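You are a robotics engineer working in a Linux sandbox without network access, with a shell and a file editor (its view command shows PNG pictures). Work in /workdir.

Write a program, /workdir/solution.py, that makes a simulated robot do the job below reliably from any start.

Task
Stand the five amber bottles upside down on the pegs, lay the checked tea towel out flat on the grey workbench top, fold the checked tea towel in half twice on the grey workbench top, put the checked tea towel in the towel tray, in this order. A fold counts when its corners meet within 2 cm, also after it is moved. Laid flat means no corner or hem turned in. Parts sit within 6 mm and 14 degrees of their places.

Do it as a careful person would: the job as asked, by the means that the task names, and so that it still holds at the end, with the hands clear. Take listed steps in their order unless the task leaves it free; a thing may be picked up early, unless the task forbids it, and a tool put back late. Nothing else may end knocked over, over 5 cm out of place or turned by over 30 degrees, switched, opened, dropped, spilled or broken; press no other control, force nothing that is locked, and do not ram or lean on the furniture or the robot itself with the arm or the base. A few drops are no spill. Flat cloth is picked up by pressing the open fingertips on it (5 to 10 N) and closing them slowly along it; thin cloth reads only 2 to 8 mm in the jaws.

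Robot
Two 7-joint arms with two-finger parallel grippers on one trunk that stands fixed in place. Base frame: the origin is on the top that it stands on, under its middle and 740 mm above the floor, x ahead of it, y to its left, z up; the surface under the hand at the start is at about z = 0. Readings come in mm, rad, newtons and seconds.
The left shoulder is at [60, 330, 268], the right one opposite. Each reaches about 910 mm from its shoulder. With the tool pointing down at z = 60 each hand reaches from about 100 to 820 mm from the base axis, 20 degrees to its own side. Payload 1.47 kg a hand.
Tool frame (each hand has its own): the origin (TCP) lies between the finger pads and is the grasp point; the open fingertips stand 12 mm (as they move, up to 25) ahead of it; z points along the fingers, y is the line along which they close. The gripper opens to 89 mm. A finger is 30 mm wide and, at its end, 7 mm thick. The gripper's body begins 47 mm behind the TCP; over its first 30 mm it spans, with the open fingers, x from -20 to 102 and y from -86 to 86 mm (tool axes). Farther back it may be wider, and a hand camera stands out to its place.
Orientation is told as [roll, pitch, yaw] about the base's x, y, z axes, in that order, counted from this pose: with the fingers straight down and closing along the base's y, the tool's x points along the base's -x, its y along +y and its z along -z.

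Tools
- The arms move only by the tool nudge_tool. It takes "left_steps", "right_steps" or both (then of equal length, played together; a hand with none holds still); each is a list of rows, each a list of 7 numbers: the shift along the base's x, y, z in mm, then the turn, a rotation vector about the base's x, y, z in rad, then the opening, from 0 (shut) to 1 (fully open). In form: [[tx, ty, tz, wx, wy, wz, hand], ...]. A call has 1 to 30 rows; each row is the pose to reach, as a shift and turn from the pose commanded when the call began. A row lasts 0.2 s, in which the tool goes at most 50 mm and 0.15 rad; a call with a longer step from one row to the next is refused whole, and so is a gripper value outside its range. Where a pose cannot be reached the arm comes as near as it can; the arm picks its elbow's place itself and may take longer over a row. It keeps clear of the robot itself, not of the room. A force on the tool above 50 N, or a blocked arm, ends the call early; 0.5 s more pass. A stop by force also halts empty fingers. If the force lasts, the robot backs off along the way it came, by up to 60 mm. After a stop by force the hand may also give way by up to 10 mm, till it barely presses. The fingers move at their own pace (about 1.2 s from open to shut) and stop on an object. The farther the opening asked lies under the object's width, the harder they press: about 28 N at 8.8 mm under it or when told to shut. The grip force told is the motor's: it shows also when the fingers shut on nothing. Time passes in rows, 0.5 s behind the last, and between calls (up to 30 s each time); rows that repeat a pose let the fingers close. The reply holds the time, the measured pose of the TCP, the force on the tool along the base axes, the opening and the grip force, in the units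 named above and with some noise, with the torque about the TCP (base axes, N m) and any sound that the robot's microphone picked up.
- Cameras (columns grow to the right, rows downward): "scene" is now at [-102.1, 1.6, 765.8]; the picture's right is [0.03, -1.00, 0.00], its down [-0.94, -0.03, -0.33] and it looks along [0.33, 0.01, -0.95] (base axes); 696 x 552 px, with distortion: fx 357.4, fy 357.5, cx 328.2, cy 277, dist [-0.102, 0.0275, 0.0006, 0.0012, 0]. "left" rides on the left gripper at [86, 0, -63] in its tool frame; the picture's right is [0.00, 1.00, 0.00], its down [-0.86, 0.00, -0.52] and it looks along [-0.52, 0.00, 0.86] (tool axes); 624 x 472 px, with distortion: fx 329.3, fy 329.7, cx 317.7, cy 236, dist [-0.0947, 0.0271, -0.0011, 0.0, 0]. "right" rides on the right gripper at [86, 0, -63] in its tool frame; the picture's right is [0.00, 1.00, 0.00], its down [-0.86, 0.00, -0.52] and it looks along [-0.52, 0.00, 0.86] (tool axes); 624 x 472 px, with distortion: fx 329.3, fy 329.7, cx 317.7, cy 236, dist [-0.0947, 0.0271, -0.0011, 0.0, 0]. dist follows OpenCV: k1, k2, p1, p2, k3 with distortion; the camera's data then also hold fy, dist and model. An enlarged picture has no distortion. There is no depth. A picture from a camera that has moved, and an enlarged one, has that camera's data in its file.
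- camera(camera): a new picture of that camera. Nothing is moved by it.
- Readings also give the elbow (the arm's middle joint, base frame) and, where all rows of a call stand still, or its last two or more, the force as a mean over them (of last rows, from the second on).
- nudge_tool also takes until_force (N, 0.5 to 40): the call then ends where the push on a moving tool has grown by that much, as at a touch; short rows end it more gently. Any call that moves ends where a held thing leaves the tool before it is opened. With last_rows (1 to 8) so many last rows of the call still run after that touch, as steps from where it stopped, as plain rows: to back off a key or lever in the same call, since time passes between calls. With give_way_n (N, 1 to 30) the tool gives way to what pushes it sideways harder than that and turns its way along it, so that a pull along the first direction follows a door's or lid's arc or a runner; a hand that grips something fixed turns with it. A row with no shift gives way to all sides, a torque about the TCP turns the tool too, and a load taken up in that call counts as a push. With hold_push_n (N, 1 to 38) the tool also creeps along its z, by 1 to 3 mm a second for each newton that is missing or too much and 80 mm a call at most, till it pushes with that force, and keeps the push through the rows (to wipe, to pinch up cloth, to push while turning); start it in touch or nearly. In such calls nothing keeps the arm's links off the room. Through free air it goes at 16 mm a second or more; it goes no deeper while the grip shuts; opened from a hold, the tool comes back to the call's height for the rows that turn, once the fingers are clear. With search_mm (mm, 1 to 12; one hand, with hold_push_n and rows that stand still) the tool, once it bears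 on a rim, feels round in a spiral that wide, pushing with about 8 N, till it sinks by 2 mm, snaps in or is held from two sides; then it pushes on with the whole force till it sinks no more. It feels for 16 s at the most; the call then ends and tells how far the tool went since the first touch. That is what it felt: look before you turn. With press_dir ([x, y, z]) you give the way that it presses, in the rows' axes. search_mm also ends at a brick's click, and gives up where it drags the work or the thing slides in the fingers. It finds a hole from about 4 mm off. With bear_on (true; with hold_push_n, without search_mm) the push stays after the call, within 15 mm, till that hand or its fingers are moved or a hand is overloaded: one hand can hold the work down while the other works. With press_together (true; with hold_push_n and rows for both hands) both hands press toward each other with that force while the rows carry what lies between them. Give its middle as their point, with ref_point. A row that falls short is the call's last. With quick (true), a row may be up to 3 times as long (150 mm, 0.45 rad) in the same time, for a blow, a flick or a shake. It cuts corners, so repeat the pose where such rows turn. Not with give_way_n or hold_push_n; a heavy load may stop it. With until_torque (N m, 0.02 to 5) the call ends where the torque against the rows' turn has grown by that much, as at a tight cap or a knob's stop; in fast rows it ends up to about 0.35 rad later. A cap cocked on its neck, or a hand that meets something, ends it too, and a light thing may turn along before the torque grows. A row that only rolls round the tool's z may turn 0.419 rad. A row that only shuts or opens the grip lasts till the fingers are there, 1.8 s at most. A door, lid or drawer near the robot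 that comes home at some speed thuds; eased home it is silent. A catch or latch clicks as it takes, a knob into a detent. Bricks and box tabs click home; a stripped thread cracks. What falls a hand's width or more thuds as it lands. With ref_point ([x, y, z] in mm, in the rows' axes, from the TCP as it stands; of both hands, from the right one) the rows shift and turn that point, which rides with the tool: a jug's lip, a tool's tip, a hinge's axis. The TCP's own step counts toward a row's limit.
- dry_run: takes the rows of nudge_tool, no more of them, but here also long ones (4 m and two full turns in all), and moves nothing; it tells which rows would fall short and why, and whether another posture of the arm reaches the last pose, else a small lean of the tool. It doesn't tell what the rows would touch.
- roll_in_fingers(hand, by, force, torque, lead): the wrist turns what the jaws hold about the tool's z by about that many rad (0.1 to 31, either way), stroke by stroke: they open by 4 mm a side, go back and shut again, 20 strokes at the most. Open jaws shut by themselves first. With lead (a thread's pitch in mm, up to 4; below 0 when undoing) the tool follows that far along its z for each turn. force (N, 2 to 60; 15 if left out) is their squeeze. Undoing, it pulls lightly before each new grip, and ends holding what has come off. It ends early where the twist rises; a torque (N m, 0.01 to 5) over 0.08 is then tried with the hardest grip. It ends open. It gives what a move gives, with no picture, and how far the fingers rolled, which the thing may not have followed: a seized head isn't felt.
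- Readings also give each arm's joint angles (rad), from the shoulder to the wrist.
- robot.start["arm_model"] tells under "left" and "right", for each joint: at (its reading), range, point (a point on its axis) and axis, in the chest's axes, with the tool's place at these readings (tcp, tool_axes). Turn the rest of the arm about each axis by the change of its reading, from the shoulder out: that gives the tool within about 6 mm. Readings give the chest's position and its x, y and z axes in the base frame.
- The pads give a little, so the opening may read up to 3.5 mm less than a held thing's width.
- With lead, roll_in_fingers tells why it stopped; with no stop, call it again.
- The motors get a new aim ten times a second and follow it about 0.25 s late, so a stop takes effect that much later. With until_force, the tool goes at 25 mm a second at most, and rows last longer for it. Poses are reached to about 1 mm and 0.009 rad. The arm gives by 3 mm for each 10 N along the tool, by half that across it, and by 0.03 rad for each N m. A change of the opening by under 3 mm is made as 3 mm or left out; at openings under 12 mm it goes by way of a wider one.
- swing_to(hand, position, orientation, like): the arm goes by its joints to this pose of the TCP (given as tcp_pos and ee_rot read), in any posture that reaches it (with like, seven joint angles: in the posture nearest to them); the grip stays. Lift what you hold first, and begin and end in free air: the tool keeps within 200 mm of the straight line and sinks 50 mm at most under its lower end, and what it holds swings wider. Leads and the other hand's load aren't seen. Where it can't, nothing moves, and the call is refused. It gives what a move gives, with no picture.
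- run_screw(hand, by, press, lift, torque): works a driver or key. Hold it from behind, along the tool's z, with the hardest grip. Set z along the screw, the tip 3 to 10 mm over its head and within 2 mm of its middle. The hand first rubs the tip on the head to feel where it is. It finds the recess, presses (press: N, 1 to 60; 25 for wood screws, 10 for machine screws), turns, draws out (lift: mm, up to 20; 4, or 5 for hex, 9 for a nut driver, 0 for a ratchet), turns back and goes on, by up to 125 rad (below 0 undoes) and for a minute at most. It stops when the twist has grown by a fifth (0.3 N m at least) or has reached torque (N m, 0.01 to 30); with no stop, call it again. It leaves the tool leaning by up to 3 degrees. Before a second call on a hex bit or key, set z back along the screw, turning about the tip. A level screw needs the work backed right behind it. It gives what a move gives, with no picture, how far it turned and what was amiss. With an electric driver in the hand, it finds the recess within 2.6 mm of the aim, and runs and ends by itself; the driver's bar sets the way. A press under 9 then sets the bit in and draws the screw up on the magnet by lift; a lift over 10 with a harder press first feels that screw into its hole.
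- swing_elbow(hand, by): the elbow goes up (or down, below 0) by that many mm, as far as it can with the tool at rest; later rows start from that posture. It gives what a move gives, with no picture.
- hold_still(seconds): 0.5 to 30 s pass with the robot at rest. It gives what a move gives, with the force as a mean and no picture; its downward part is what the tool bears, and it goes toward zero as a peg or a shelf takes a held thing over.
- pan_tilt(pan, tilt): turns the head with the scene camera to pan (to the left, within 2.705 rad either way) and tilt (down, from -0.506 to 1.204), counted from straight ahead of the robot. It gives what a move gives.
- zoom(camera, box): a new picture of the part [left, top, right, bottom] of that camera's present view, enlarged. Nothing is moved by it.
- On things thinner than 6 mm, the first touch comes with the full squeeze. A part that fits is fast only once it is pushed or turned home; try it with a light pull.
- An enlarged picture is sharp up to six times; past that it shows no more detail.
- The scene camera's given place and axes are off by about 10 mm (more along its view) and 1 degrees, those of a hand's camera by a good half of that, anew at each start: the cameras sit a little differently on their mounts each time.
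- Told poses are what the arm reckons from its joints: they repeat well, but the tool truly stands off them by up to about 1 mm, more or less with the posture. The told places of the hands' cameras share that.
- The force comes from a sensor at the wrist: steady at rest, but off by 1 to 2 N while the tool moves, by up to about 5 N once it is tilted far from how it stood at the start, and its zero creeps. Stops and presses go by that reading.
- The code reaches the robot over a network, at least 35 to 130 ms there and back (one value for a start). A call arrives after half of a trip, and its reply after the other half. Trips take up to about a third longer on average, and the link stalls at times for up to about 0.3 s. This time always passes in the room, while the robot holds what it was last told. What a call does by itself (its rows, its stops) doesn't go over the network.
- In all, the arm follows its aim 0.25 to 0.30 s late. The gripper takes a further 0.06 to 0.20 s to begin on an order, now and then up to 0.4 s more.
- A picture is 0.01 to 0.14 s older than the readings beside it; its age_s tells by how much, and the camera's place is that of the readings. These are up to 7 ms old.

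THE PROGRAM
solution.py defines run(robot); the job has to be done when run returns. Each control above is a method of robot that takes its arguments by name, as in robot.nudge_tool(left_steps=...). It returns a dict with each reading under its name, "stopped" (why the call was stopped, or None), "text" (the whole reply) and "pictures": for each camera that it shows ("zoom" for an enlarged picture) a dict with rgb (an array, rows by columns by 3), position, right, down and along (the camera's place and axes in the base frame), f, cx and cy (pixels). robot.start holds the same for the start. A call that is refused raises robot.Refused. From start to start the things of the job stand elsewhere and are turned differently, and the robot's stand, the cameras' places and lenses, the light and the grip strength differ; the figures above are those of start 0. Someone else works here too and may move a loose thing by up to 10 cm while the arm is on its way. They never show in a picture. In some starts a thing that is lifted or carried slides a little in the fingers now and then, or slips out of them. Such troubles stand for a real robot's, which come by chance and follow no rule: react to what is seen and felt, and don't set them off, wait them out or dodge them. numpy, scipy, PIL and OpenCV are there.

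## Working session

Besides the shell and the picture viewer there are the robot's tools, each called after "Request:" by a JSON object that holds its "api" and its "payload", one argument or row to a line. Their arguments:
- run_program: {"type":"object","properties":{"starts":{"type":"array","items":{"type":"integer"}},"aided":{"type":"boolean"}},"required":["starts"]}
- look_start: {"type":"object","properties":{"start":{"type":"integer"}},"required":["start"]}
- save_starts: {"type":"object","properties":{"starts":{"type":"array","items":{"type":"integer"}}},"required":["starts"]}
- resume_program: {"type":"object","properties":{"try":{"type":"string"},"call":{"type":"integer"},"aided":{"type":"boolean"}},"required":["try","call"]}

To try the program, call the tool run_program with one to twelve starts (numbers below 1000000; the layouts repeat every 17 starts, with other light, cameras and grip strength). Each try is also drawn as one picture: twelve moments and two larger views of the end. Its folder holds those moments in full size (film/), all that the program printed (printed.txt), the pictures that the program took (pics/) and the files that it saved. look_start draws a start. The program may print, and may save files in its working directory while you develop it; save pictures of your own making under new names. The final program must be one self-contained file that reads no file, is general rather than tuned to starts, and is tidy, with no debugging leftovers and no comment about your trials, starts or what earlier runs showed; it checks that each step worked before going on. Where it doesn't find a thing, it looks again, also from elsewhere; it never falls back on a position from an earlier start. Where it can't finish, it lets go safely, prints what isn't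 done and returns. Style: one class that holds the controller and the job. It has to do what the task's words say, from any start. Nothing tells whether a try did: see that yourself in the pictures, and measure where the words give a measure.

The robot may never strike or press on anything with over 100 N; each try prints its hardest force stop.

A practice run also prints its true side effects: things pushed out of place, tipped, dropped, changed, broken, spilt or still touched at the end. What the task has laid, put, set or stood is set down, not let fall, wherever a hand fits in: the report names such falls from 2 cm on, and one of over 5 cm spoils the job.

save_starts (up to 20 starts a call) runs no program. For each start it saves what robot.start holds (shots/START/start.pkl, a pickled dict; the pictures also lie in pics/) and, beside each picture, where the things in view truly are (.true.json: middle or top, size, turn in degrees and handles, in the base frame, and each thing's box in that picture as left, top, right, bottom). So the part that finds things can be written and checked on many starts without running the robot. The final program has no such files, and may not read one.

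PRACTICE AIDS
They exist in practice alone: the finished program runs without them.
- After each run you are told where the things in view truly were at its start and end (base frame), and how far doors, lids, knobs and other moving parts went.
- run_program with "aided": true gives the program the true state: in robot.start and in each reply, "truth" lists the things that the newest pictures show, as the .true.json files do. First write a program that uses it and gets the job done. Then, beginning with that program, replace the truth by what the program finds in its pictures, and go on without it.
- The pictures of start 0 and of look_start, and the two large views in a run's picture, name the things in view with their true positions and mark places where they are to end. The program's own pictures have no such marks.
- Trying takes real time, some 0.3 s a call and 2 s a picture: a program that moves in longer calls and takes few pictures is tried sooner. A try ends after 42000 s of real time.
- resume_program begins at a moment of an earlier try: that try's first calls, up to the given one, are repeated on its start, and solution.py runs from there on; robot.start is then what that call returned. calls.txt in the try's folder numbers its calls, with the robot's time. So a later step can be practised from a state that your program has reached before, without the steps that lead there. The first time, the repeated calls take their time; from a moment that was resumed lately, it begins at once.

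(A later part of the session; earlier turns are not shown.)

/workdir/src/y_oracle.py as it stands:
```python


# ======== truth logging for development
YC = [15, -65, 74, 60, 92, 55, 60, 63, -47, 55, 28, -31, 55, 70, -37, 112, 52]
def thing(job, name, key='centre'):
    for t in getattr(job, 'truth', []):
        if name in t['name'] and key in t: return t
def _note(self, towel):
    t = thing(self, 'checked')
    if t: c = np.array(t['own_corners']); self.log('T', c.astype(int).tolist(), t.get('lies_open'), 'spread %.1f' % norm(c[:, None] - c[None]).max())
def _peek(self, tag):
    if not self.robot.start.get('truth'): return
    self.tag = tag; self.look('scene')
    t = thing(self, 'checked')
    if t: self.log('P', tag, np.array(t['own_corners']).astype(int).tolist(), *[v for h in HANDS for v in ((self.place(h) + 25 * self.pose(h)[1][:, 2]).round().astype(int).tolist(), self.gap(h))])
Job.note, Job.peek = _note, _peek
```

```bash
cd /workdir; cat build.sh; wc -l src/*.py; cat src/a_geo.py src/b_arm.py
```

```text
#!/bin/bash
# build.sh xN : development build with experiment xN
cd /workdir; cat src/[a-h]_*.py src/z_dev.py src/y_oracle.py src/$1.py > solution.py; python3 -m py_compile solution.py
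  252 src/a_geo.py
   96 src/b_arm.py
  133 src/b_cloth.py
  225 src/c_ctl.py
  370 src/d_bottles.py
  138 src/e_bench.py
  279 src/f_cloth.py
   45 src/g_job.py
    9 src/x1.py
   43 src/x2.py
   56 src/x3.py
    8 src/x4.py
   16 src/y_oracle.py
   36 src/z_dev.py
 1706 total
"""Stands five bottles on the pegs of a draining rack, then spreads, folds and stows a checked tea towel.

Lengths are in mm, angles in rad, and places in the robot's base frame.
"""
import cv2
import numpy as np
from scipy import ndimage
from scipy.optimize import least_squares
from scipy.spatial.transform import Rotation

PI = np.pi
UP = np.array([0.0, 0.0, 1.0])
HANDS = ("left", "right")
SIDE = {"left": 1, "right": -1}
OTHER = {"left": "right", "right": "left"}
BASE = {"left": np.array([60.0, 330.0]), "right": np.array([60.0, -330.0])}
DOWN = np.diag([-1.0, 1.0, -1.0])
OPEN, ASTRIDE = 88.8, 42.0
BASE_RADIUS = 65.0
WIDE = {"left": (PI / 2, 0.0), "right": (-PI / 2, 0.0)}
NARROW = {"left": (-PI / 2, 0.15), "right": (-PI / 2, 0.38)}
CRUMPLED, ROUGH, FLAT, HALVED, QUARTERED, STOWED = range(6)

BOTTLE_LENGTH, BOTTLE_RADIUS, LIP_RADIUS, NECK_RADIUS = 92.0, 17.8, 10.2, 8.7
PEG_LENGTH, PEG_RADIUS, PEG_PITCH = 56.0, 3.5, 52.0
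BOARD_HEIGHT = 8.7
TRAY_SIZE, TRAY_HEIGHT = np.array([310.0, 250.0]), 25.0
TOWEL_LENGTH, TOWEL_WIDTH = 451.0, 308.0
PLAN_ORIGIN, PLAN_SIZE = np.array([0.0, -600.0]), (660, 1300)
CAMERA_STEPS = [1, 1, 1, 0.004, 0.004, 0.004]
RACK_STEPS = [1, 1, 1, 0.01, 0.01, 0.01]


# ---------------------------------------------------------------- geometry

def unit(v):
    v = np.asarray(v, float)
    return v / np.maximum(np.linalg.norm(v, axis=-1, keepdims=True), 1e-9)


def norm(v):
    return np.linalg.norm(v, axis=-1)


def heading(v):
    return np.arctan2(v[1], v[0])


def toward(angle):
    return np.array([np.cos(angle), np.sin(angle)])


def wrap(angle):
    return (angle + PI) % (2 * PI) - PI


def turn(vector):
    return Rotation.from_rotvec(vector).as_matrix()


def turn_vector(matrix):
    return Rotation.from_matrix(matrix).as_rotvec()


def tool_axes(yaw, lean=(0.0, 0.0)):
    """Fingers down, turned by yaw, then leaning so that they point along lean by its length."""
    return turn([lean[1], -lean[0], 0.0]) @ turn(UP * yaw) @ DOWN


def yaw_and_lean(axes):
    lean = unit(axes[:2, 2]) * np.arccos(np.clip(-axes[2, 2], -1, 1))
    return heading(-(tool_axes(0.0, lean) @ DOWN).T @ axes[:, 0]), lean


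def finger_lead(width):
    """How far the fingertips stand ahead of the tool's centre at this opening."""
    return float(np.interp(width, [0, 40, 55, 70, 80, 89], [25, 24.5, 22.5, 19.3, 16, 12]))


def robust_fit(errors, guess, steps, widths=(3.0, 0.8)):
    """Least squares that gives less and less weight to outliers; steps are the unknowns' typical sizes."""
    guess, steps = np.asarray(guess, float), np.asarray(steps, float)
    x = np.full(len(guess), 100.0)
    for width in widths:
        x = least_squares(lambda x: errors(guess + (x - 100) * steps), x, loss="cauchy", f_scale=width,
                          diff_step=2e-3, max_nfev=30).x
    return guess + (x - 100) * steps


# ---------------------------------------------------------------- pictures

def corrected(view, error):
    """The view with its camera shifted and turned on its mount."""
    mount = view["mount"]
    return dict(view, place=view["place"] + mount @ error[:3], axes=turn(mount @ error[3:]) @ view["axes"])


def project(view, points):
    q = (np.asarray(points, float) - view["place"]) @ view["axes"]
    x, y = [np.clip(q[..., i] / np.maximum(q[..., 2], 1.0), -2, 2) for i in (0, 1)]
    k1, k2, p1, p2, k3 = view["dist"]
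    r = x * x + y * y
    gain = 1 + r * (k1 + r * (k2 + r * k3))
    return np.stack([x * gain + 2 * p1 * x * y + p2 * (r + 2 * x * x),
                     y * gain + 2 * p2 * x * y + p1 * (r + 2 * y * y)], -1) * view["focus"] + view["centre"]


def rays(view, pixels):
    flat = ((np.asarray(pixels, float) - view["centre"]) / view["focus"]).reshape(-1, 1, 2)
    xy = cv2.undistortPoints(flat, np.eye(3), view["dist"]).reshape(np.shape(pixels))
    return unit(np.concatenate([xy, np.ones_like(xy[..., :1])], -1) @ view["axes"].T)


def on_plane(view, pixels, z):
    ray = rays(view, pixels)
    return view["place"] + ray * (z - view["place"][2]) / np.minimum(ray[..., 2:], -0.02)


def in_picture(view, pixels, margin=0):
    return ((pixels >= margin) & (pixels <= np.array(view["rgb"].shape[1::-1]) - 1 - margin)).all(-1)


def sample(image, pixels):
    return ndimage.map_coordinates(image, [pixels[..., 1], pixels[..., 0]], order=1, mode="nearest")


def signed_distance(mask):
    """Pixels to the mask's outline, negative inside."""
    mask = mask.astype(np.uint8)
    inside, outside = [cv2.distanceTransform(m, cv2.DIST_L2, 0) for m in (mask, 1 - mask)]
    return np.clip(np.where(mask > 0, 0.5 - inside, outside - 0.5), -200, 200)


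def disc(radius):
    return cv2.getStructuringElement(cv2.MORPH_ELLIPSE, (2 * int(radius) + 1,) * 2)


def morph(mask, operation, radius):
    return cv2.morphologyEx(mask.astype(np.uint8), operation, disc(radius)) > 0


def blobs(mask, least):
    """The pixels (column, row) of each connected part with at least so many, the largest first."""
    count, labels, stats, _ = cv2.connectedComponentsWithStats(mask.astype(np.uint8))
    order = [i for i in 1 + np.argsort(-stats[1:count, 4]) if stats[i, 4] >= least]
    return [np.argwhere(labels == i)[:, ::-1].astype(float) for i in order]


def channels(rgb, blur=0.8):
    return cv2.split(cv2.GaussianBlur(rgb.astype(np.float32), (0, 0), blur) + 1.0)


def dark_mask(rgb):
    """Dark things, with their edges half way between them and what lies behind."""
    light = np.maximum.reduce(channels(rgb, 0.7))
    return light < np.clip((cv2.erode(light, disc(3)) + cv2.dilate(light, disc(3))) / 2, 62, 112)


def peg_mask(rgb):
    r, g, b = channels(rgb, 0.7)
    green = (g - np.maximum(r, b)) / g
    return green > np.maximum(0.45 * cv2.dilate(green, disc(3)), 0.14)


def bottle_mask(rgb):
    r, g, b = channels(rgb, 1.2)
    dark = dark_mask(rgb)
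    amber = dark & (r > 1.18 * g) & (r > g + 7) & (r - g > 1.6 * (g - b))
    return ndimage.binary_fill_holes(dark & morph(amber, cv2.MORPH_DILATE, 4))


def usual_grey(colours):
    """The middling colour of the bright, nearly grey ones among these."""
    colours = np.reshape(colours, (-1, 3)).astype(float)
    return np.median(colours[(np.ptp(colours, axis=1) < 0.3 * colours[:, 1]) & (colours[:, 1] > 60)], 0)


def tints(rgb, grey, blur=0.8):
    """How much redder than green, greener than blue and lighter each pixel is than the grey, as logarithms."""
    r, g, b = [np.log(channel / (level + 1)) for channel, level in zip(channels(rgb, blur), grey)]
    return r - g, g - b, g


def wood_mask(rgb, grey):
    red, yellow, light = tints(rgb, grey)
    return (red > 0.08) & (yellow > 0.17) & (yellow > 0.7 * red) & (light > -0.9)


def finger_outline():
    """Points on the edges of the open fingers that the hand camera sees against the room, in tool axes."""
    y = OPEN / 2
    edges = [((10.6, y, 12), (-10.6, y, 12), 8), ((-14.6, y, 8), (-14.6, y, -12), 8),
             ((14.7, y + 7.8, 10), (14.7, y + 7.8, 1), 5), ((14.7, y + 8.9, -7), (14.7, y + 8.9, -16), 5),
             ((14.7, y + 3, 12.1), (14.7, y + 6, 12.1), 4)]
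    points = np.vstack([np.linspace(*edge) for edge in edges])
    return np.vstack([points, points * [1, -1, 1]])


def fingertip_outline(eye):
    """Points on the outline of the open fingers' ends as seen from eye, all in tool axes."""
    points = []
    for side in (1, -1):
        corners = np.array([(way * x, side * (OPEN / 2 + y), z) for way in (1, -1) for y in (0, 7.25)
                            for x, z in ((11.9, 12), (14, 9.9), (14, -14))])
        across = np.linalg.svd([corners.mean(0) - eye])[2][1:]
        hull = corners[cv2.convexHull((1000 * unit(corners - eye) @ across.T).astype(np.float32), returnPoints=False).ravel()]
        points += [np.linspace(a, b, int(norm(a - b) / 3) + 2)[1:-1] for a, b in zip(hull, np.roll(hull, 1, 0)) if max(a[2], b[2]) > 0]
    points = np.vstack(points)
    return points[(np.abs(points[:, 1]) < OPEN / 2 + 1) | (points[:, 2] > 9)]


def lathe_outline(eye, foot, axis, sides, ends):
    """Outline of a turned shape seen from eye; sides and ends are pairs of (distance along the axis, radius)."""
    along, radius = np.array(list(sides) + list(ends), float).T[:, :, None]
    middle = foot + along * axis
    across = unit(np.cross(axis, middle - eye))
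    points = [middle[:-2] + sign * radius[:-2] * across[:-2] for sign in (1, -1)]
    for i, way in ((-2, -1), (-1, 1)):
        bulge = np.cross(axis, across[i]) * way * np.sign((middle[i] - eye) @ axis)
        points.append([middle[i] + radius[i] * (np.cos(a) * bulge + np.sin(a) * across[i]) for a in (-0.7, -0.35, 0, 0.35, 0.7)])
    return np.vstack(points)


def bottle_outline(eye, foot, axis, held=False):
    """A bottle's outline; of a held one only the part that stands clear of the fingers."""
    body = [(s, BOTTLE_RADIUS - 0.25) for s in np.linspace(36 if held else 5, 53, 6)]
    neck = [(77, NECK_RADIUS), (81, NECK_RADIUS), (87, LIP_RADIUS), (90, LIP_RADIUS)]
    points = lathe_outline(eye, foot, axis, body + neck, [(0.8, BOTTLE_RADIUS - 1), (BOTTLE_LENGTH - 0.4, LIP_RADIUS)])
    return np.delete(points, np.s_[-10:-5], 0) if held else points


def peg_outline(eye, tip, axis):
    sides = [(s - PEG_LENGTH, PEG_RADIUS) for s in (4, 13, 22, 31, 40, 48)]
    return lathe_outline(eye, tip, axis, sides, [(-PEG_LENGTH, PEG_RADIUS), (-0.5, 1.2)])


def rack_frame(rack):
    """The five peg tips and the rack's axes (x along the row, z along the pegs) for (middle tip, yaw, lean)."""
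    axes = turn([rack[5], -rack[4], 0.0]) @ turn(UP * rack[3])
    return rack[:3] + np.arange(-2, 3)[:, None] * PEG_PITCH * axes[:, 0], axes


def rack_block(rack):
    """The corners of the block that bears the pegs."""
    corners = [(x, y, z) for x in (-136, 136) for y in (-36, 36) for z in (-PEG_LENGTH - 30, -PEG_LENGTH)]
    return rack[:3] + corners @ rack_frame(rack)[1].T


def bottle_on_peg(rack, peg):
    """The foot and axis of a bottle that stands upside down on this peg."""
    tips, frame = rack_frame(rack)
    return tips[peg] + (BOTTLE_LENGTH - PEG_LENGTH) * frame[:, 2], -frame[:, 2]


# ---------------------------------------------------------------- the arm and the room that it needs

def arm_pose(arm, joints):
    """The tool's place and axes, and each joint's place and axis."""
    axes, shift, places, ways = np.eye(3), np.zeros(3), [], []
    for point, axis, step in zip(arm["point"], arm["axis"], turn(arm["axis"] * (joints - arm["at"])[:, None])):
        places.append(axes @ point + shift)
        ways.append(axes @ axis)
        shift, axes = shift + axes @ (point - step @ point), axes @ step
    return axes @ arm["tcp"] + shift, axes @ arm["tool_axes"], np.array(places), np.array(ways)


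def arm_follow(arm, joints, place, axes):
    """The nearest joint angles for a tool pose, and how far they miss it."""
    for _ in range(40):
        tcp, tool, places, ways = arm_pose(arm, joints)
        miss = np.r_[(place - tcp) / 300, turn_vector(axes @ tool.T)]
        if norm(miss) < 3e-3:
            break
        slope = np.vstack([np.cross(ways, tcp - places).T / 300, ways.T])
        step = slope.T @ np.linalg.solve(slope @ slope.T + 1e-3 * np.eye(6), miss)
        joints = joints + step * min(1.0, 0.2 / np.abs(step).max())
    return joints, 300 * norm(miss)


def elbow_room(arm, joints):
    """How many mm the upper arm keeps from the room behind the robot."""
    places, ways = arm_pose(arm, joints)[2:]
    return min(places[2, 0], places[3, 0] - 70 * abs(ways[3, 0])) + 157


def arm_margin(arm, joints):
    """Roughly how many mm a posture keeps from the joint limits, the arm's own column and the room behind it."""
    tcp, tool, places, _ = arm_pose(arm, joints)
    limits = 300 * np.minimum(joints - arm["range"][:, 0], arm["range"][:, 1] - joints).min() - 15
    hand = np.vstack([tcp - np.outer([0, 100, 180, 250], tool[:, 2]), places[5]])
    column = np.minimum(*[segment_distance(hand, places[1], end).min() for end in (places[1] * [1, 1, 0], places[2])])
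    return min(limits, column - 135, elbow_room(arm, joints) - 20)


def usual_posture(hand, place, axes):
    azimuth = heading(place[:2] - BASE[hand])
    twist = (yaw_and_lean(axes)[0] - azimuth) % (2 * PI) - PI
    return np.array([-SIDE[hand] * azimuth, -0.3, 0.0, 2.2, 0.0, 1.3, SIDE[hand] * twist])


def segment_distance(points, start, end):
    way = end - start
    share = np.clip((points - start) @ way / max(way @ way, 1e-9), 0, 1)
    return norm(points - start - share[..., None] * way)


def hand_balls(width):
    """Balls (x, y, z, radius) in tool axes that cover the hand; the first eighteen are the fingers."""
    y = width / 2
    fingers = [(x, side * (y + radius), z - back, radius) for x, z, radius in ((-11, 20, 4), (0, 9, 7), (11, 20, 4))
               for side in (1, -1) for back in (0, 18, 36)]
    pairs = [(0, y + 16, -38, 18), (0, y + 22, -62, 20), (0, 18, -62, 20), (0, 22, -105, 38), (0, 18, -140, 40),
             (82, 8, -66, 20), (94, 8, -78, 20)]
    single = [(-45, 0, -115, 20), (50, 0, -105, 25), (0, 0, -190, 50), (0, 0, -250, 55)]
    return np.array(fingers + [(x, side * y, z, r) for x, y, z, r in pairs for side in (1, -1)] + single, float)


def clearance(place, axes, width, rack, bottles, cluttered=True):
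    """The least gap between the hand and the rack, the bottles (foot, axis) and the top with what may lie on it."""
    balls = hand_balls(width)
    points = place + balls[:, :3] @ axes.T
    tips, frame = rack_frame(rack)
    block = np.abs((points - tips[2]) @ frame + [0, 0, PEG_LENGTH + 15]) - [135, 35, 15]
    gaps = [norm(np.maximum(block, 0))] + [segment_distance(points, t, t - PEG_LENGTH * frame[:, 2]) - PEG_RADIUS for t in tips]
    for foot, axis in bottles:
        gaps.append(segment_distance(points, foot + 8 * axis, foot + 52 * axis) - BOTTLE_RADIUS)
        gaps.append(segment_distance(points, foot + 60 * axis, foot + 88 * axis) - LIP_RADIUS)
    away = norm(points[:, None, :2] - np.array([*tips, *[foot for foot, _ in bottles]])[:, :2]).min(1)
    gaps = np.min(gaps, 0) - balls[:, 3]
    floor = points[:, 2] - balls[:, 3] - np.interp(away, [130, 190], [16, 70]) * cluttered
    return min(gaps[:18].min() + 7, gaps[18:].min(), floor[18:].min())


def grasp_pose(foot, axis, tilt):
    """The hand over a lying bottle's foot, its fingers tilted toward the neck and its camera on that side."""
    axes = tool_axes(heading(axis) + PI, tilt * axis[:2])
    corner = foot + axis * (6 + 10 * np.tan(tilt)) - 9 * UP
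    return corner - axes @ [-14.5, 0, 24.0], axes


def peg_pose(held, tip, along, approach):
    """The hand that stands a held bottle (foot and axis in tool axes) on a peg, pointing toward approach."""
    foot, axis = held
    ahead = np.r_[toward(approach), 0.0]
    across = unit(np.cross(along, ahead))
    closing = unit([0, 1, 0] - axis[1] * axis)
    axes = np.c_[-along, across, np.cross(-along, across)] @ np.c_[axis, closing, np.cross(axis, closing)].T
    return tip + along * (BOTTLE_LENGTH - PEG_LENGTH) - axes @ foot, axes
```

```bash
cd /workdir; cat src/b_cloth.py src/c_ctl.py
```

```text
# ---------------------------------------------------------------- the bench seen from above

def plan_view(view, z=0.0):
    """The picture laid on the level z, one pixel to the mm: columns along x and rows along y from PLAN_ORIGIN."""
    x, y = np.meshgrid(*[start + np.arange(size) for start, size in zip(PLAN_ORIGIN, PLAN_SIZE)])
    pixels = project(view, np.dstack([x, y, np.full(x.shape, z)]))
    return cv2.remap(view["rgb"], pixels.astype(np.float32), None, cv2.INTER_LINEAR)


def bench_edge(plan, grey):
    """The x at which the grey top ends and the warmer floor begins."""
    red, yellow, _ = tints(plan, grey, 1.5)
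    warmth = np.clip(red + yellow, -0.1, 0.25)[plan[:, 400:570].min((1, 2)) > 20, 400:570]
    return 399.6 + np.median(ndimage.gaussian_filter(warmth, (6, 2), order=(0, 1)), 0).argmax()


def towel_view(plan, grey, edge):
    """The towel's outline, the distance to it and the redness of its pattern, or None where it isn't in view."""
    red, yellow, light = tints(plan, grey, 1.2)
    stripes = morph((red > 0.14) & (red - yellow > 0.15) & (light > -1.2) & ((red < 0.3) | (light > -0.75)), cv2.MORPH_OPEN, 1)
    groups = blobs(morph(stripes, cv2.MORPH_CLOSE, 8), 600)
    if not groups:
        return None
    core = np.zeros(red.shape, bool)
    core[tuple(groups[0].astype(int).T[::-1])] = True
    away, on_top = signed_distance(core), np.arange(PLAN_SIZE[0]) < edge - 2
    bare = (away > 40) & (away < 150) & on_top & (np.abs(red) < 0.04) & (np.abs(light) < 0.5)
    if bare.sum() > 2000:
        red, yellow, light = tints(plan, plan[bare].mean(0), 1.5)
    cloth = (red > np.maximum(0.025, 0.45 * cv2.dilate(red, disc(3)))) & (yellow < 0.5 * red + np.where(on_top, 0.045, 0.008))
    cloth = morph(morph(cloth & (away < 46) & (light > -1.3), cv2.MORPH_OPEN, 1), cv2.MORPH_CLOSE, 4)
    cloth = morph(ndimage.binary_fill_holes(cloth), cv2.MORPH_OPEN, 3)
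    cloth = ndimage.binary_propagation(core & cloth, mask=cloth)
    contours = cv2.findContours(cloth.astype(np.uint8), cv2.RETR_EXTERNAL, cv2.CHAIN_APPROX_NONE)[0]
    if not contours:
        return None
    outline = ndimage.gaussian_filter1d(max(contours, key=cv2.contourArea)[:, 0] + PLAN_ORIGIN, 1.0, axis=0, mode="wrap")
    run = np.cumsum(norm(outline - np.roll(outline, 1, 0)))
    outline = np.transpose([np.interp(np.arange(run[0], run[-1]), run, column) for column in outline.T])
    return dict(outline=outline, distance=signed_distance(cloth), red=red)


def crossing(first, second):
    """Where two lines (point, direction) meet."""
    return first[0] + first[1] * np.linalg.lstsq(np.c_[first[1], -second[1]], second[0] - first[0], rcond=None)[0][0]


def fit_line(points):
    line = cv2.fitLine(points.astype(np.float32), cv2.DIST_WELSCH, 3.0, 0.01, 0.01).ravel().astype(float)
    return line[2:], line[:2] * np.sign(line[:2] @ (points[-1] - points[0]) + 1e-9)


def outline_corners(towel):
    """The outline's corners as (doubt, tip, inward direction); a true corner of the cloth has little doubt.

    It is square and sharp, the stripes run along its edges, and they don't cross at its very tip."""
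    outline, red = towel["outline"], towel["red"]
    before, after = [unit(np.roll(outline, shift, 0) - outline) for shift in (18, -18)]
    sharp = np.sum(before * after, 1)
    slope = np.dot(np.dstack(np.gradient(np.clip(red, 0, 0.25))), [1j, 1]) * (towel["distance"] < -4)
    corners = []
    for i in np.flatnonzero((sharp == ndimage.maximum_filter1d(sharp, 31, mode="wrap")) & (sharp > -0.62)):
        arms = [fit_line(np.take(outline, i + way * np.arange(4, 22), 0, mode="wrap")) for way in (1, -1)]
        inward = unit(arms[0][1] + arms[1][1])
        if sample(towel["distance"], (outline[[i]] + 8 * inward - PLAN_ORIGIN))[0] > 0:
            continue
        blunt = min(norm(crossing(*arms) - outline[i]), 9)
        tip = outline[i] - min(blunt, 3) * inward
        column, row = np.maximum(tip + 24 * inward - PLAN_ORIGIN - 24, 0).astype(int)
        patch = slope[row:row + 48, column:column + 48]
        askew = abs(wrap(np.angle(np.sum(np.abs(patch) ** 2 * np.exp(4j * np.angle(patch)))) - 4 * heading(inward) - PI)) / 4
        crossed = sample(red, tip + np.outer([5, 8, 11], inward) - PLAN_ORIGIN).max() > 0.4
        corners.append((abs(arms[0][1] @ arms[1][1]) / 0.35 + max(0, blunt - 2.5) / 2 + askew / 0.25 + 2 * crossed, tip, heading(inward)))
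    return sorted(corners, key=lambda corner: corner[0])


def fit_sheet(towel):
    """The corners (near right, far right, far left, near left) where the straight sides of a spread or folded towel
    meet, and how far each lies outside the cloth."""
    outline = towel["outline"]
    angle = wrap(4 * np.radians(cv2.minAreaRect(outline.astype(np.float32))[2])) / 4
    tips = np.array([outline[(outline @ toward(angle + (2 * i - 3) * PI / 4)).argmax()] for i in range(4)])
    sides = []
    for start, end in zip(tips, np.roll(tips, -1, 0)):
        along = (outline - start) @ unit(end - start)
        near = (segment_distance(outline, start, end) < 30) & (along > 12) & (along < norm(end - start) - 12)
        sides.append(fit_line(outline[near]) if near.sum() > 10 else (start, unit(end - start)))
    corners = np.array([crossing(sides[i - 1], sides[i]) for i in range(4)])
    return corners, sample(towel["distance"], corners - PLAN_ORIGIN)


def side_lengths(corners):
    """Of the right, far, left and near side."""
    return norm(np.roll(corners, -1, 0) - corners)


def rim(towel, y, way):
    """The x of the towel's far (way 1) or near (way -1) edge at about this y."""
    outline = towel["outline"]
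    rows = [outline[np.abs(outline[:, 1] - row) < 2, 0] for row in y + np.arange(-12, 13, 4)]
    ends = [way * (way * row).max() for row in rows if len(row)]
    return np.median(ends) if ends else way * (way * outline[:, 0]).max()


def tray_rim(tray):
    """Points round the tray (x, y, angle of its long side), and the outward direction at each."""
    axes = np.array([toward(tray[2]), toward(tray[2] + PI / 2)])
    outward = np.repeat([[1, 0], [0, 1], [-1, 0], [0, -1]], 12, 0)
    points = (outward + outward[:, ::-1] * np.tile(np.linspace(-0.88, 0.88, 12), 4)[:, None]) * TRAY_SIZE / 2
    return tray[:2] + points @ axes, outward @ axes


def fit_tray(view, grey, start=None):
    """The place and angle of the blue-green tray, or None."""
    red, yellow, light = tints(view["rgb"], grey)
    teal = (red < np.minimum(-0.15, 0.5 * cv2.erode(red, disc(2)))) & (yellow > -0.25) & (yellow < 0.2) & (light > -1.6)
    spots = blobs(morph(teal, cv2.MORPH_OPEN, 2), 1500)
    if not spots:
        return None
    distance = signed_distance(morph(teal, cv2.MORPH_CLOSE, 2))

    def errors(tray):
        points, outward = tray_rim(tray)
        facing = np.sum(outward * (view["place"][:2] - points), 1) > 0
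        points = np.c_[points, np.where(facing, 2, TRAY_HEIGHT - 1)]
        return sample(distance, project(view, points)) * ((points - view["place"]) @ view["axes"][:, 2]) / view["focus"][0]
    middle = on_plane(view, spots[0], 10)[:, :2].mean(0) if start is None else start[:2]
    guesses = [np.r_[middle + (x, y), angle] for x in range(-96, 97, 12) for y in range(-96, 97, 12) for angle in np.arange(-0.7, 0.71, 0.1)]
    tray = robust_fit(errors, min(guesses, key=lambda guess: np.minimum(np.abs(errors(guess)), 12).sum()), [1, 1, 0.01], (4, 1.5))
    found = (np.abs(errors(tray)) < 3).reshape(4, 12).sum(1)
    return tray if min(found[::2].max(), found[1::2].max()) >= 5 and found.sum() >= 17 else None


class Job:
    """The controller and the job."""

    def __init__(self, robot):
        self.robot = robot
        self.now = robot.start
        self.width = {hand: min(OPEN, self.now[hand + "_gripper_width"]) for hand in HANDS}
        self.camera_error = {camera: np.zeros(6) for camera in (*HANDS, "scene")}
        chest = np.array(self.now["chest position"], float)
        self.arms = {hand: dict(at=np.array(m["at"]), range=np.array(m["range"]), point=m["point"] + chest,
                                axis=unit(m["axis"]), tcp=m["tcp"] + chest,
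                                tool_axes=Rotation.from_matrix(np.array(m["tool_axes"]).T).as_matrix())
                     for hand, m in ((hand, robot.start["arm_model"][hand]) for hand in HANDS)}
        self.head = self.grey = self.edge = None
        self.rack, self.filled, self.bottles = None, [], []
        self.tray = self.tray_home = None
        self.lane, self.bounds = 0.0, None
        self.stance, self.sides = WIDE, None
        self.patience = 9

    # ------------------------------------------------------------ controller

    def call(self, name, **arguments):
        reply = getattr(self.robot, name)(**arguments)
        if "left_tcp_pos" in reply:
            self.now = reply
        return reply

    def pose(self, hand):
        return (np.array(self.now[hand + "_tcp_pos"], float),
                Rotation.from_euler("xyz", self.now[hand + "_ee_rot"]).as_matrix() @ DOWN)

    def place(self, hand):
        return self.pose(hand)[0]

    def joints(self, hand):
        return np.array(self.now[hand + "_joint angles"], float)

    def gap(self, hand):
        return self.now[hand + "_gripper_width"]

    def rows(self, options=None, **rows):
        """Plays rows of (shift, turn, opening in mm); tells whether they ran to their end."""
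        steps = {hand + "_steps": [[*map(float, row[:6]), float(np.clip(row[6] / OPEN, 0, 1))] for row in table]
                 for hand, table in rows.items()}
        stopped = self.call("nudge_tool", **steps, **(options or {}))["stopped"]
        for hand, table in rows.items():
            self.width[hand] = table[-1][6]
        return not stopped

    def trace(self, step, ways):
        """Cuts ways of (place, axes, opening) into rows; None keeps a value. The wrist never turns through its stop."""
        last, traced = {}, {hand: [] for hand in ways}
        for hand in ways:
            place, axes = self.pose(hand)
            yaw, lean = yaw_and_lean(axes)
            joints = self.joints(hand)
            near = heading(place[:2] - BASE[hand]) + PI + SIDE[hand] * (joints[6] + joints[4] * np.cos(joints[5]))
            last[hand] = np.r_[place, lean, near + wrap(yaw - near), self.width[hand]]
        for poses in zip(*ways.values()):
            goal = {hand: last[hand].copy() for hand in ways}
            for target, (hand, (place, axes, width)) in zip(goal.values(), zip(ways, poses)):
                if place is not None:
                    target[:3] = place
                if axes is not None:
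                    yaw, target[3:5] = yaw_and_lean(axes)
                    near = heading(target[:2] - BASE[hand]) + PI
                    target[5] = near + wrap(yaw - near)
                if width is not None:
                    target[6] = last[hand][6] = width
            change = [goal[hand] - last[hand] for hand in ways]
            count = int(max(max(norm(c[:3]) / step, (norm(c[3:5]) + abs(c[5]) * min(1, norm(c[3:5]))) / 0.14,
                                norm(c[3:6]) / 0.135) for c in change)) + 1
            for hand in ways:
                traced[hand] += [(s[:3], tool_axes(s[5], s[3:5]), s[6]) for s in np.linspace(last[hand], goal[hand], count + 1)[1:]]
            last = goal
        return traced

    def free_rows(self, hand, poses):
        """How many of these poses the arm can follow before its elbow drifts too far back."""
        joints = self.joints(hand)
        for count, (place, axes, _) in enumerate(poses):
            joints = arm_follow(self.arms[hand], joints, place, axes)[0]
            if elbow_room(self.arms[hand], joints) < 0:
                return count
        return len(poses)

    def attempt(self, step=45, rest=0, options=None, **ways):
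        """Moves the hands along their ways together; tells whether they got there."""
        left = {hand: poses + poses[-1:] * rest for hand, poses in self.trace(step, ways).items()}
        origin = {hand: self.pose(hand) for hand in ways}
        while any(left.values()):
            for hand in ways:
                if self.free_rows(hand, left[hand][:4]) < len(left[hand][:4]):
                    self.swing(hand, origin[hand])
            count = min(self.free_rows(hand, left[hand][:30]) for hand in ways)
            if count == 0:
                return False
            rows = {hand: [[*(place - origin[hand][0]), *turn_vector(axes @ origin[hand][1].T), width]
                           for place, axes, width in poses[:count]] for hand, poses in left.items()}
            origin = {hand: poses[count - 1][:2] for hand, poses in left.items()}
            left = {hand: poses[count:] for hand, poses in left.items()}
            if not self.rows(options, **rows) or any(norm(self.place(hand) - origin[hand][0]) > 15 for hand in ways):
                return False
        return True

    def go(self, step=45, rest=0, **ways):
        if not self.attempt(step, rest, **ways):
            raise RuntimeError("a move ended early: %s" % self.now["stopped"])

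    def raised(self, hand, by, width=None):
        return self.place(hand) + by * UP, None, width

    def grip(self, hand, width):
        self.rows(**{hand: [[0, 0, 0, 0, 0, 0, width]]})

    def over(self, hand, place, yaw, width=None, tuck=0.0):
        """A pose with the fingers as upright as the arm allows there."""
        place = np.array(place, float)
        out = place[:2] - BASE[hand]
        twist = np.clip((SIDE[hand] * (yaw - heading(out)) + 0.4) % (2 * PI) - 0.4, 0.55, 2 * PI - 0.55)
        near = np.interp(norm(out) + np.interp(place[2], [80, 180], [40, 0]), [110, 150, 200, 250, 300], [0.85, 0.72, 0.5, 0.25, 0])
        far = max(0.0, norm(out) - np.interp(place[2], [30, 200, 300, 400, 480, 560], [680, 650, 610, 530, 460, 350])) / 260
        return place, tool_axes(heading(out) + SIDE[hand] * twist, far * unit(out) - [near + tuck, 0]), width

    def swing(self, hand, pose):
        """Goes to a pose by the joints, into the posture that the arm usually has there."""
        place, axes = pose[:2]
        like = arm_follow(self.arms[hand], usual_posture(hand, place, axes), place, axes)[0]
        goal = dict(hand=hand, position=place.tolist(), like=like.tolist(), orientation=Rotation.from_matrix(axes @ DOWN).as_euler("xyz").tolist())
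        try:
            self.call("swing_to", **goal)
        except self.robot.Refused:
            self.straighten(hand)
            self.call("swing_to", **goal)

    def straighten(self, hand):
        """Holds the hand out high with its wrist straight, from where the wrist can bend either way."""
        self.log("straighten")  # DEV
        out = self.over(hand, [*(BASE[hand] + [470, 0]), 330], PI)
        self.attempt(**{hand: [self.raised(hand, max(0, 300 - self.place(hand)[2])), out]})
        self.raise_elbow(hand)
        self.attempt(**{hand: [(out[0] + [90, 0, 0], tool_axes(PI, np.array([1.0, 0.0])), None)]})

    def raise_elbow(self, hand):
        """Brings an elbow that has drifted aside back over the arm, with the tool at rest."""
        if abs(self.joints(hand)[2]) > 0.45:
            self.call("swing_elbow", hand=hand, by=200)

    def reach_margin(self, hand, place, axes):
        joints, miss = arm_follow(self.arms[hand], usual_posture(hand, place, axes), place, axes)
        return arm_margin(self.arms[hand], joints) - 10 * max(0.0, miss - 1)

    # ------------------------------------------------------------ cameras

    def view(self, camera, picture):
        tcp, mount = (np.zeros(3), np.eye(3)) if camera == "scene" else self.pose(camera)
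        return corrected(dict(rgb=picture["rgb"], place=np.array(picture["position"], float), tcp=tcp, mount=mount,
                              axes=np.array([picture["right"], picture["down"], picture["along"]], float).T,
                              focus=np.array([picture["f"], picture.get("fy", picture["f"])], float),
                              centre=np.array([picture["cx"], picture["cy"]], float),
                              dist=np.array(picture.get("dist", [0] * 5), float)), self.camera_error[camera])

    def look(self, camera):
        return self.view(camera, self.call("camera", camera=camera)["pictures"][camera])

    def zoom(self, points):
        """An enlarged view from the head that takes in these points."""
        pixels = project(self.head, points)
        box = [*np.maximum(pixels.min(0), 0), *np.minimum(pixels.max(0), np.array(self.head["rgb"].shape[1::-1]) - 1)]
        return self.view("scene", self.call("zoom", camera="scene", box=[int(value) for value in box])["pictures"]["zoom"])

    def look_from(self, hand, place, yaw):
        self.go(rest=1, **{hand: [self.over(hand, place, yaw)]})
        return self.look(hand)

    def finger_errors(self, views):
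        """How far the open fingers' outline lies off in these views, as a function of the camera's error."""
        distance = signed_distance(dark_mask(np.maximum.reduce([view["rgb"] for view in views])))
        view = views[-1]
        points = view["tcp"] + finger_outline() @ view["mount"].T

        def errors(error):
            if error.ndim > 1:
                return sample(distance, project(view, points - error[:, None] @ view["mount"].T))
            return np.r_[sample(distance, project(corrected(view, error), points)), error[:3] / 8, error[3:] / 0.004]
        return errors

    def calibrate(self, hand, views):
        """Finds where the hand's camera really sits from its own fingers; returns the views corrected."""
        errors = self.finger_errors(views)
        shifts = np.mgrid[(slice(-18, 19, 1.5),) * 3].reshape(3, -1).T
        shift = shifts[np.minimum(np.abs(errors(shifts)), 8).sum(1).argmin()]
        error = robust_fit(errors, np.r_[shift, 0, 0, 0], CAMERA_STEPS)
        self.camera_error[hand] += error
        return [corrected(view, error) for view in views]

    def calibrate_head(self):
        """Finds where the head's camera really sits from the fingertips, shown to it at several places."""
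        for hand in HANDS:
            self.swing(hand, self.over(hand, [470, SIDE[hand] * 340, 300], PI))
        self.head = self.look("scene")
        sights = []
        for x, y, z, tuck in ((470, 340, 200, 0.5), (250, 135, 160, 0.5), (480, 135, 160, 0.55), (590, 135, 50, 0.2)):
            self.go(rest=2, **{hand: [self.over(hand, [x, SIDE[hand] * y, z], PI, OPEN, tuck)] for hand in HANDS})
            for hand in HANDS:
                place, axes = self.pose(hand)
                view = self.zoom(place + [[-60, -90, 0], [60, 90, 0], [-60, 90, 0], [60, -90, 0]])
                points = place + fingertip_outline((view["place"] - place) @ axes) @ axes.T
                distance = signed_distance(dark_mask(view["rgb"])) * norm(place - view["place"]) / view["focus"][0]
                sights.append((view, points, distance))
        self.go(**{hand: [self.raised(hand, 170)] for hand in HANDS})

        def errors(x):
            return np.concatenate([sample(distance, project(corrected(view, x[:6]), points)) - x[6] for view, points, distance in sights]
                                  + [x / [15, 15, 15, 0.03, 0.03, 0.03, 0.3]])
        shifts = np.mgrid[-36:37:3.0, -36:37:3.0, -20:21:10.0].reshape(3, -1).T
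        costs = sum(np.minimum(np.abs(sample(distance, project(view, points - shifts[:, None]))), 7).sum(1) for view, points, distance in sights)
        x = robust_fit(errors, np.r_[shifts[costs.argmin()], 0, 0, 0, 0], CAMERA_STEPS + [0.3], (4, 1.5, 0.6))
        self.log("head", x[:3], 1000 * x[3:6], x[6], np.percentile(np.abs(errors(x)), [50, 80]))  # DEV
        self.camera_error["scene"] += x[:6]
        self.head = corrected(self.head, x[:6])
        return np.median(np.abs(errors(x))) < 1.0
```

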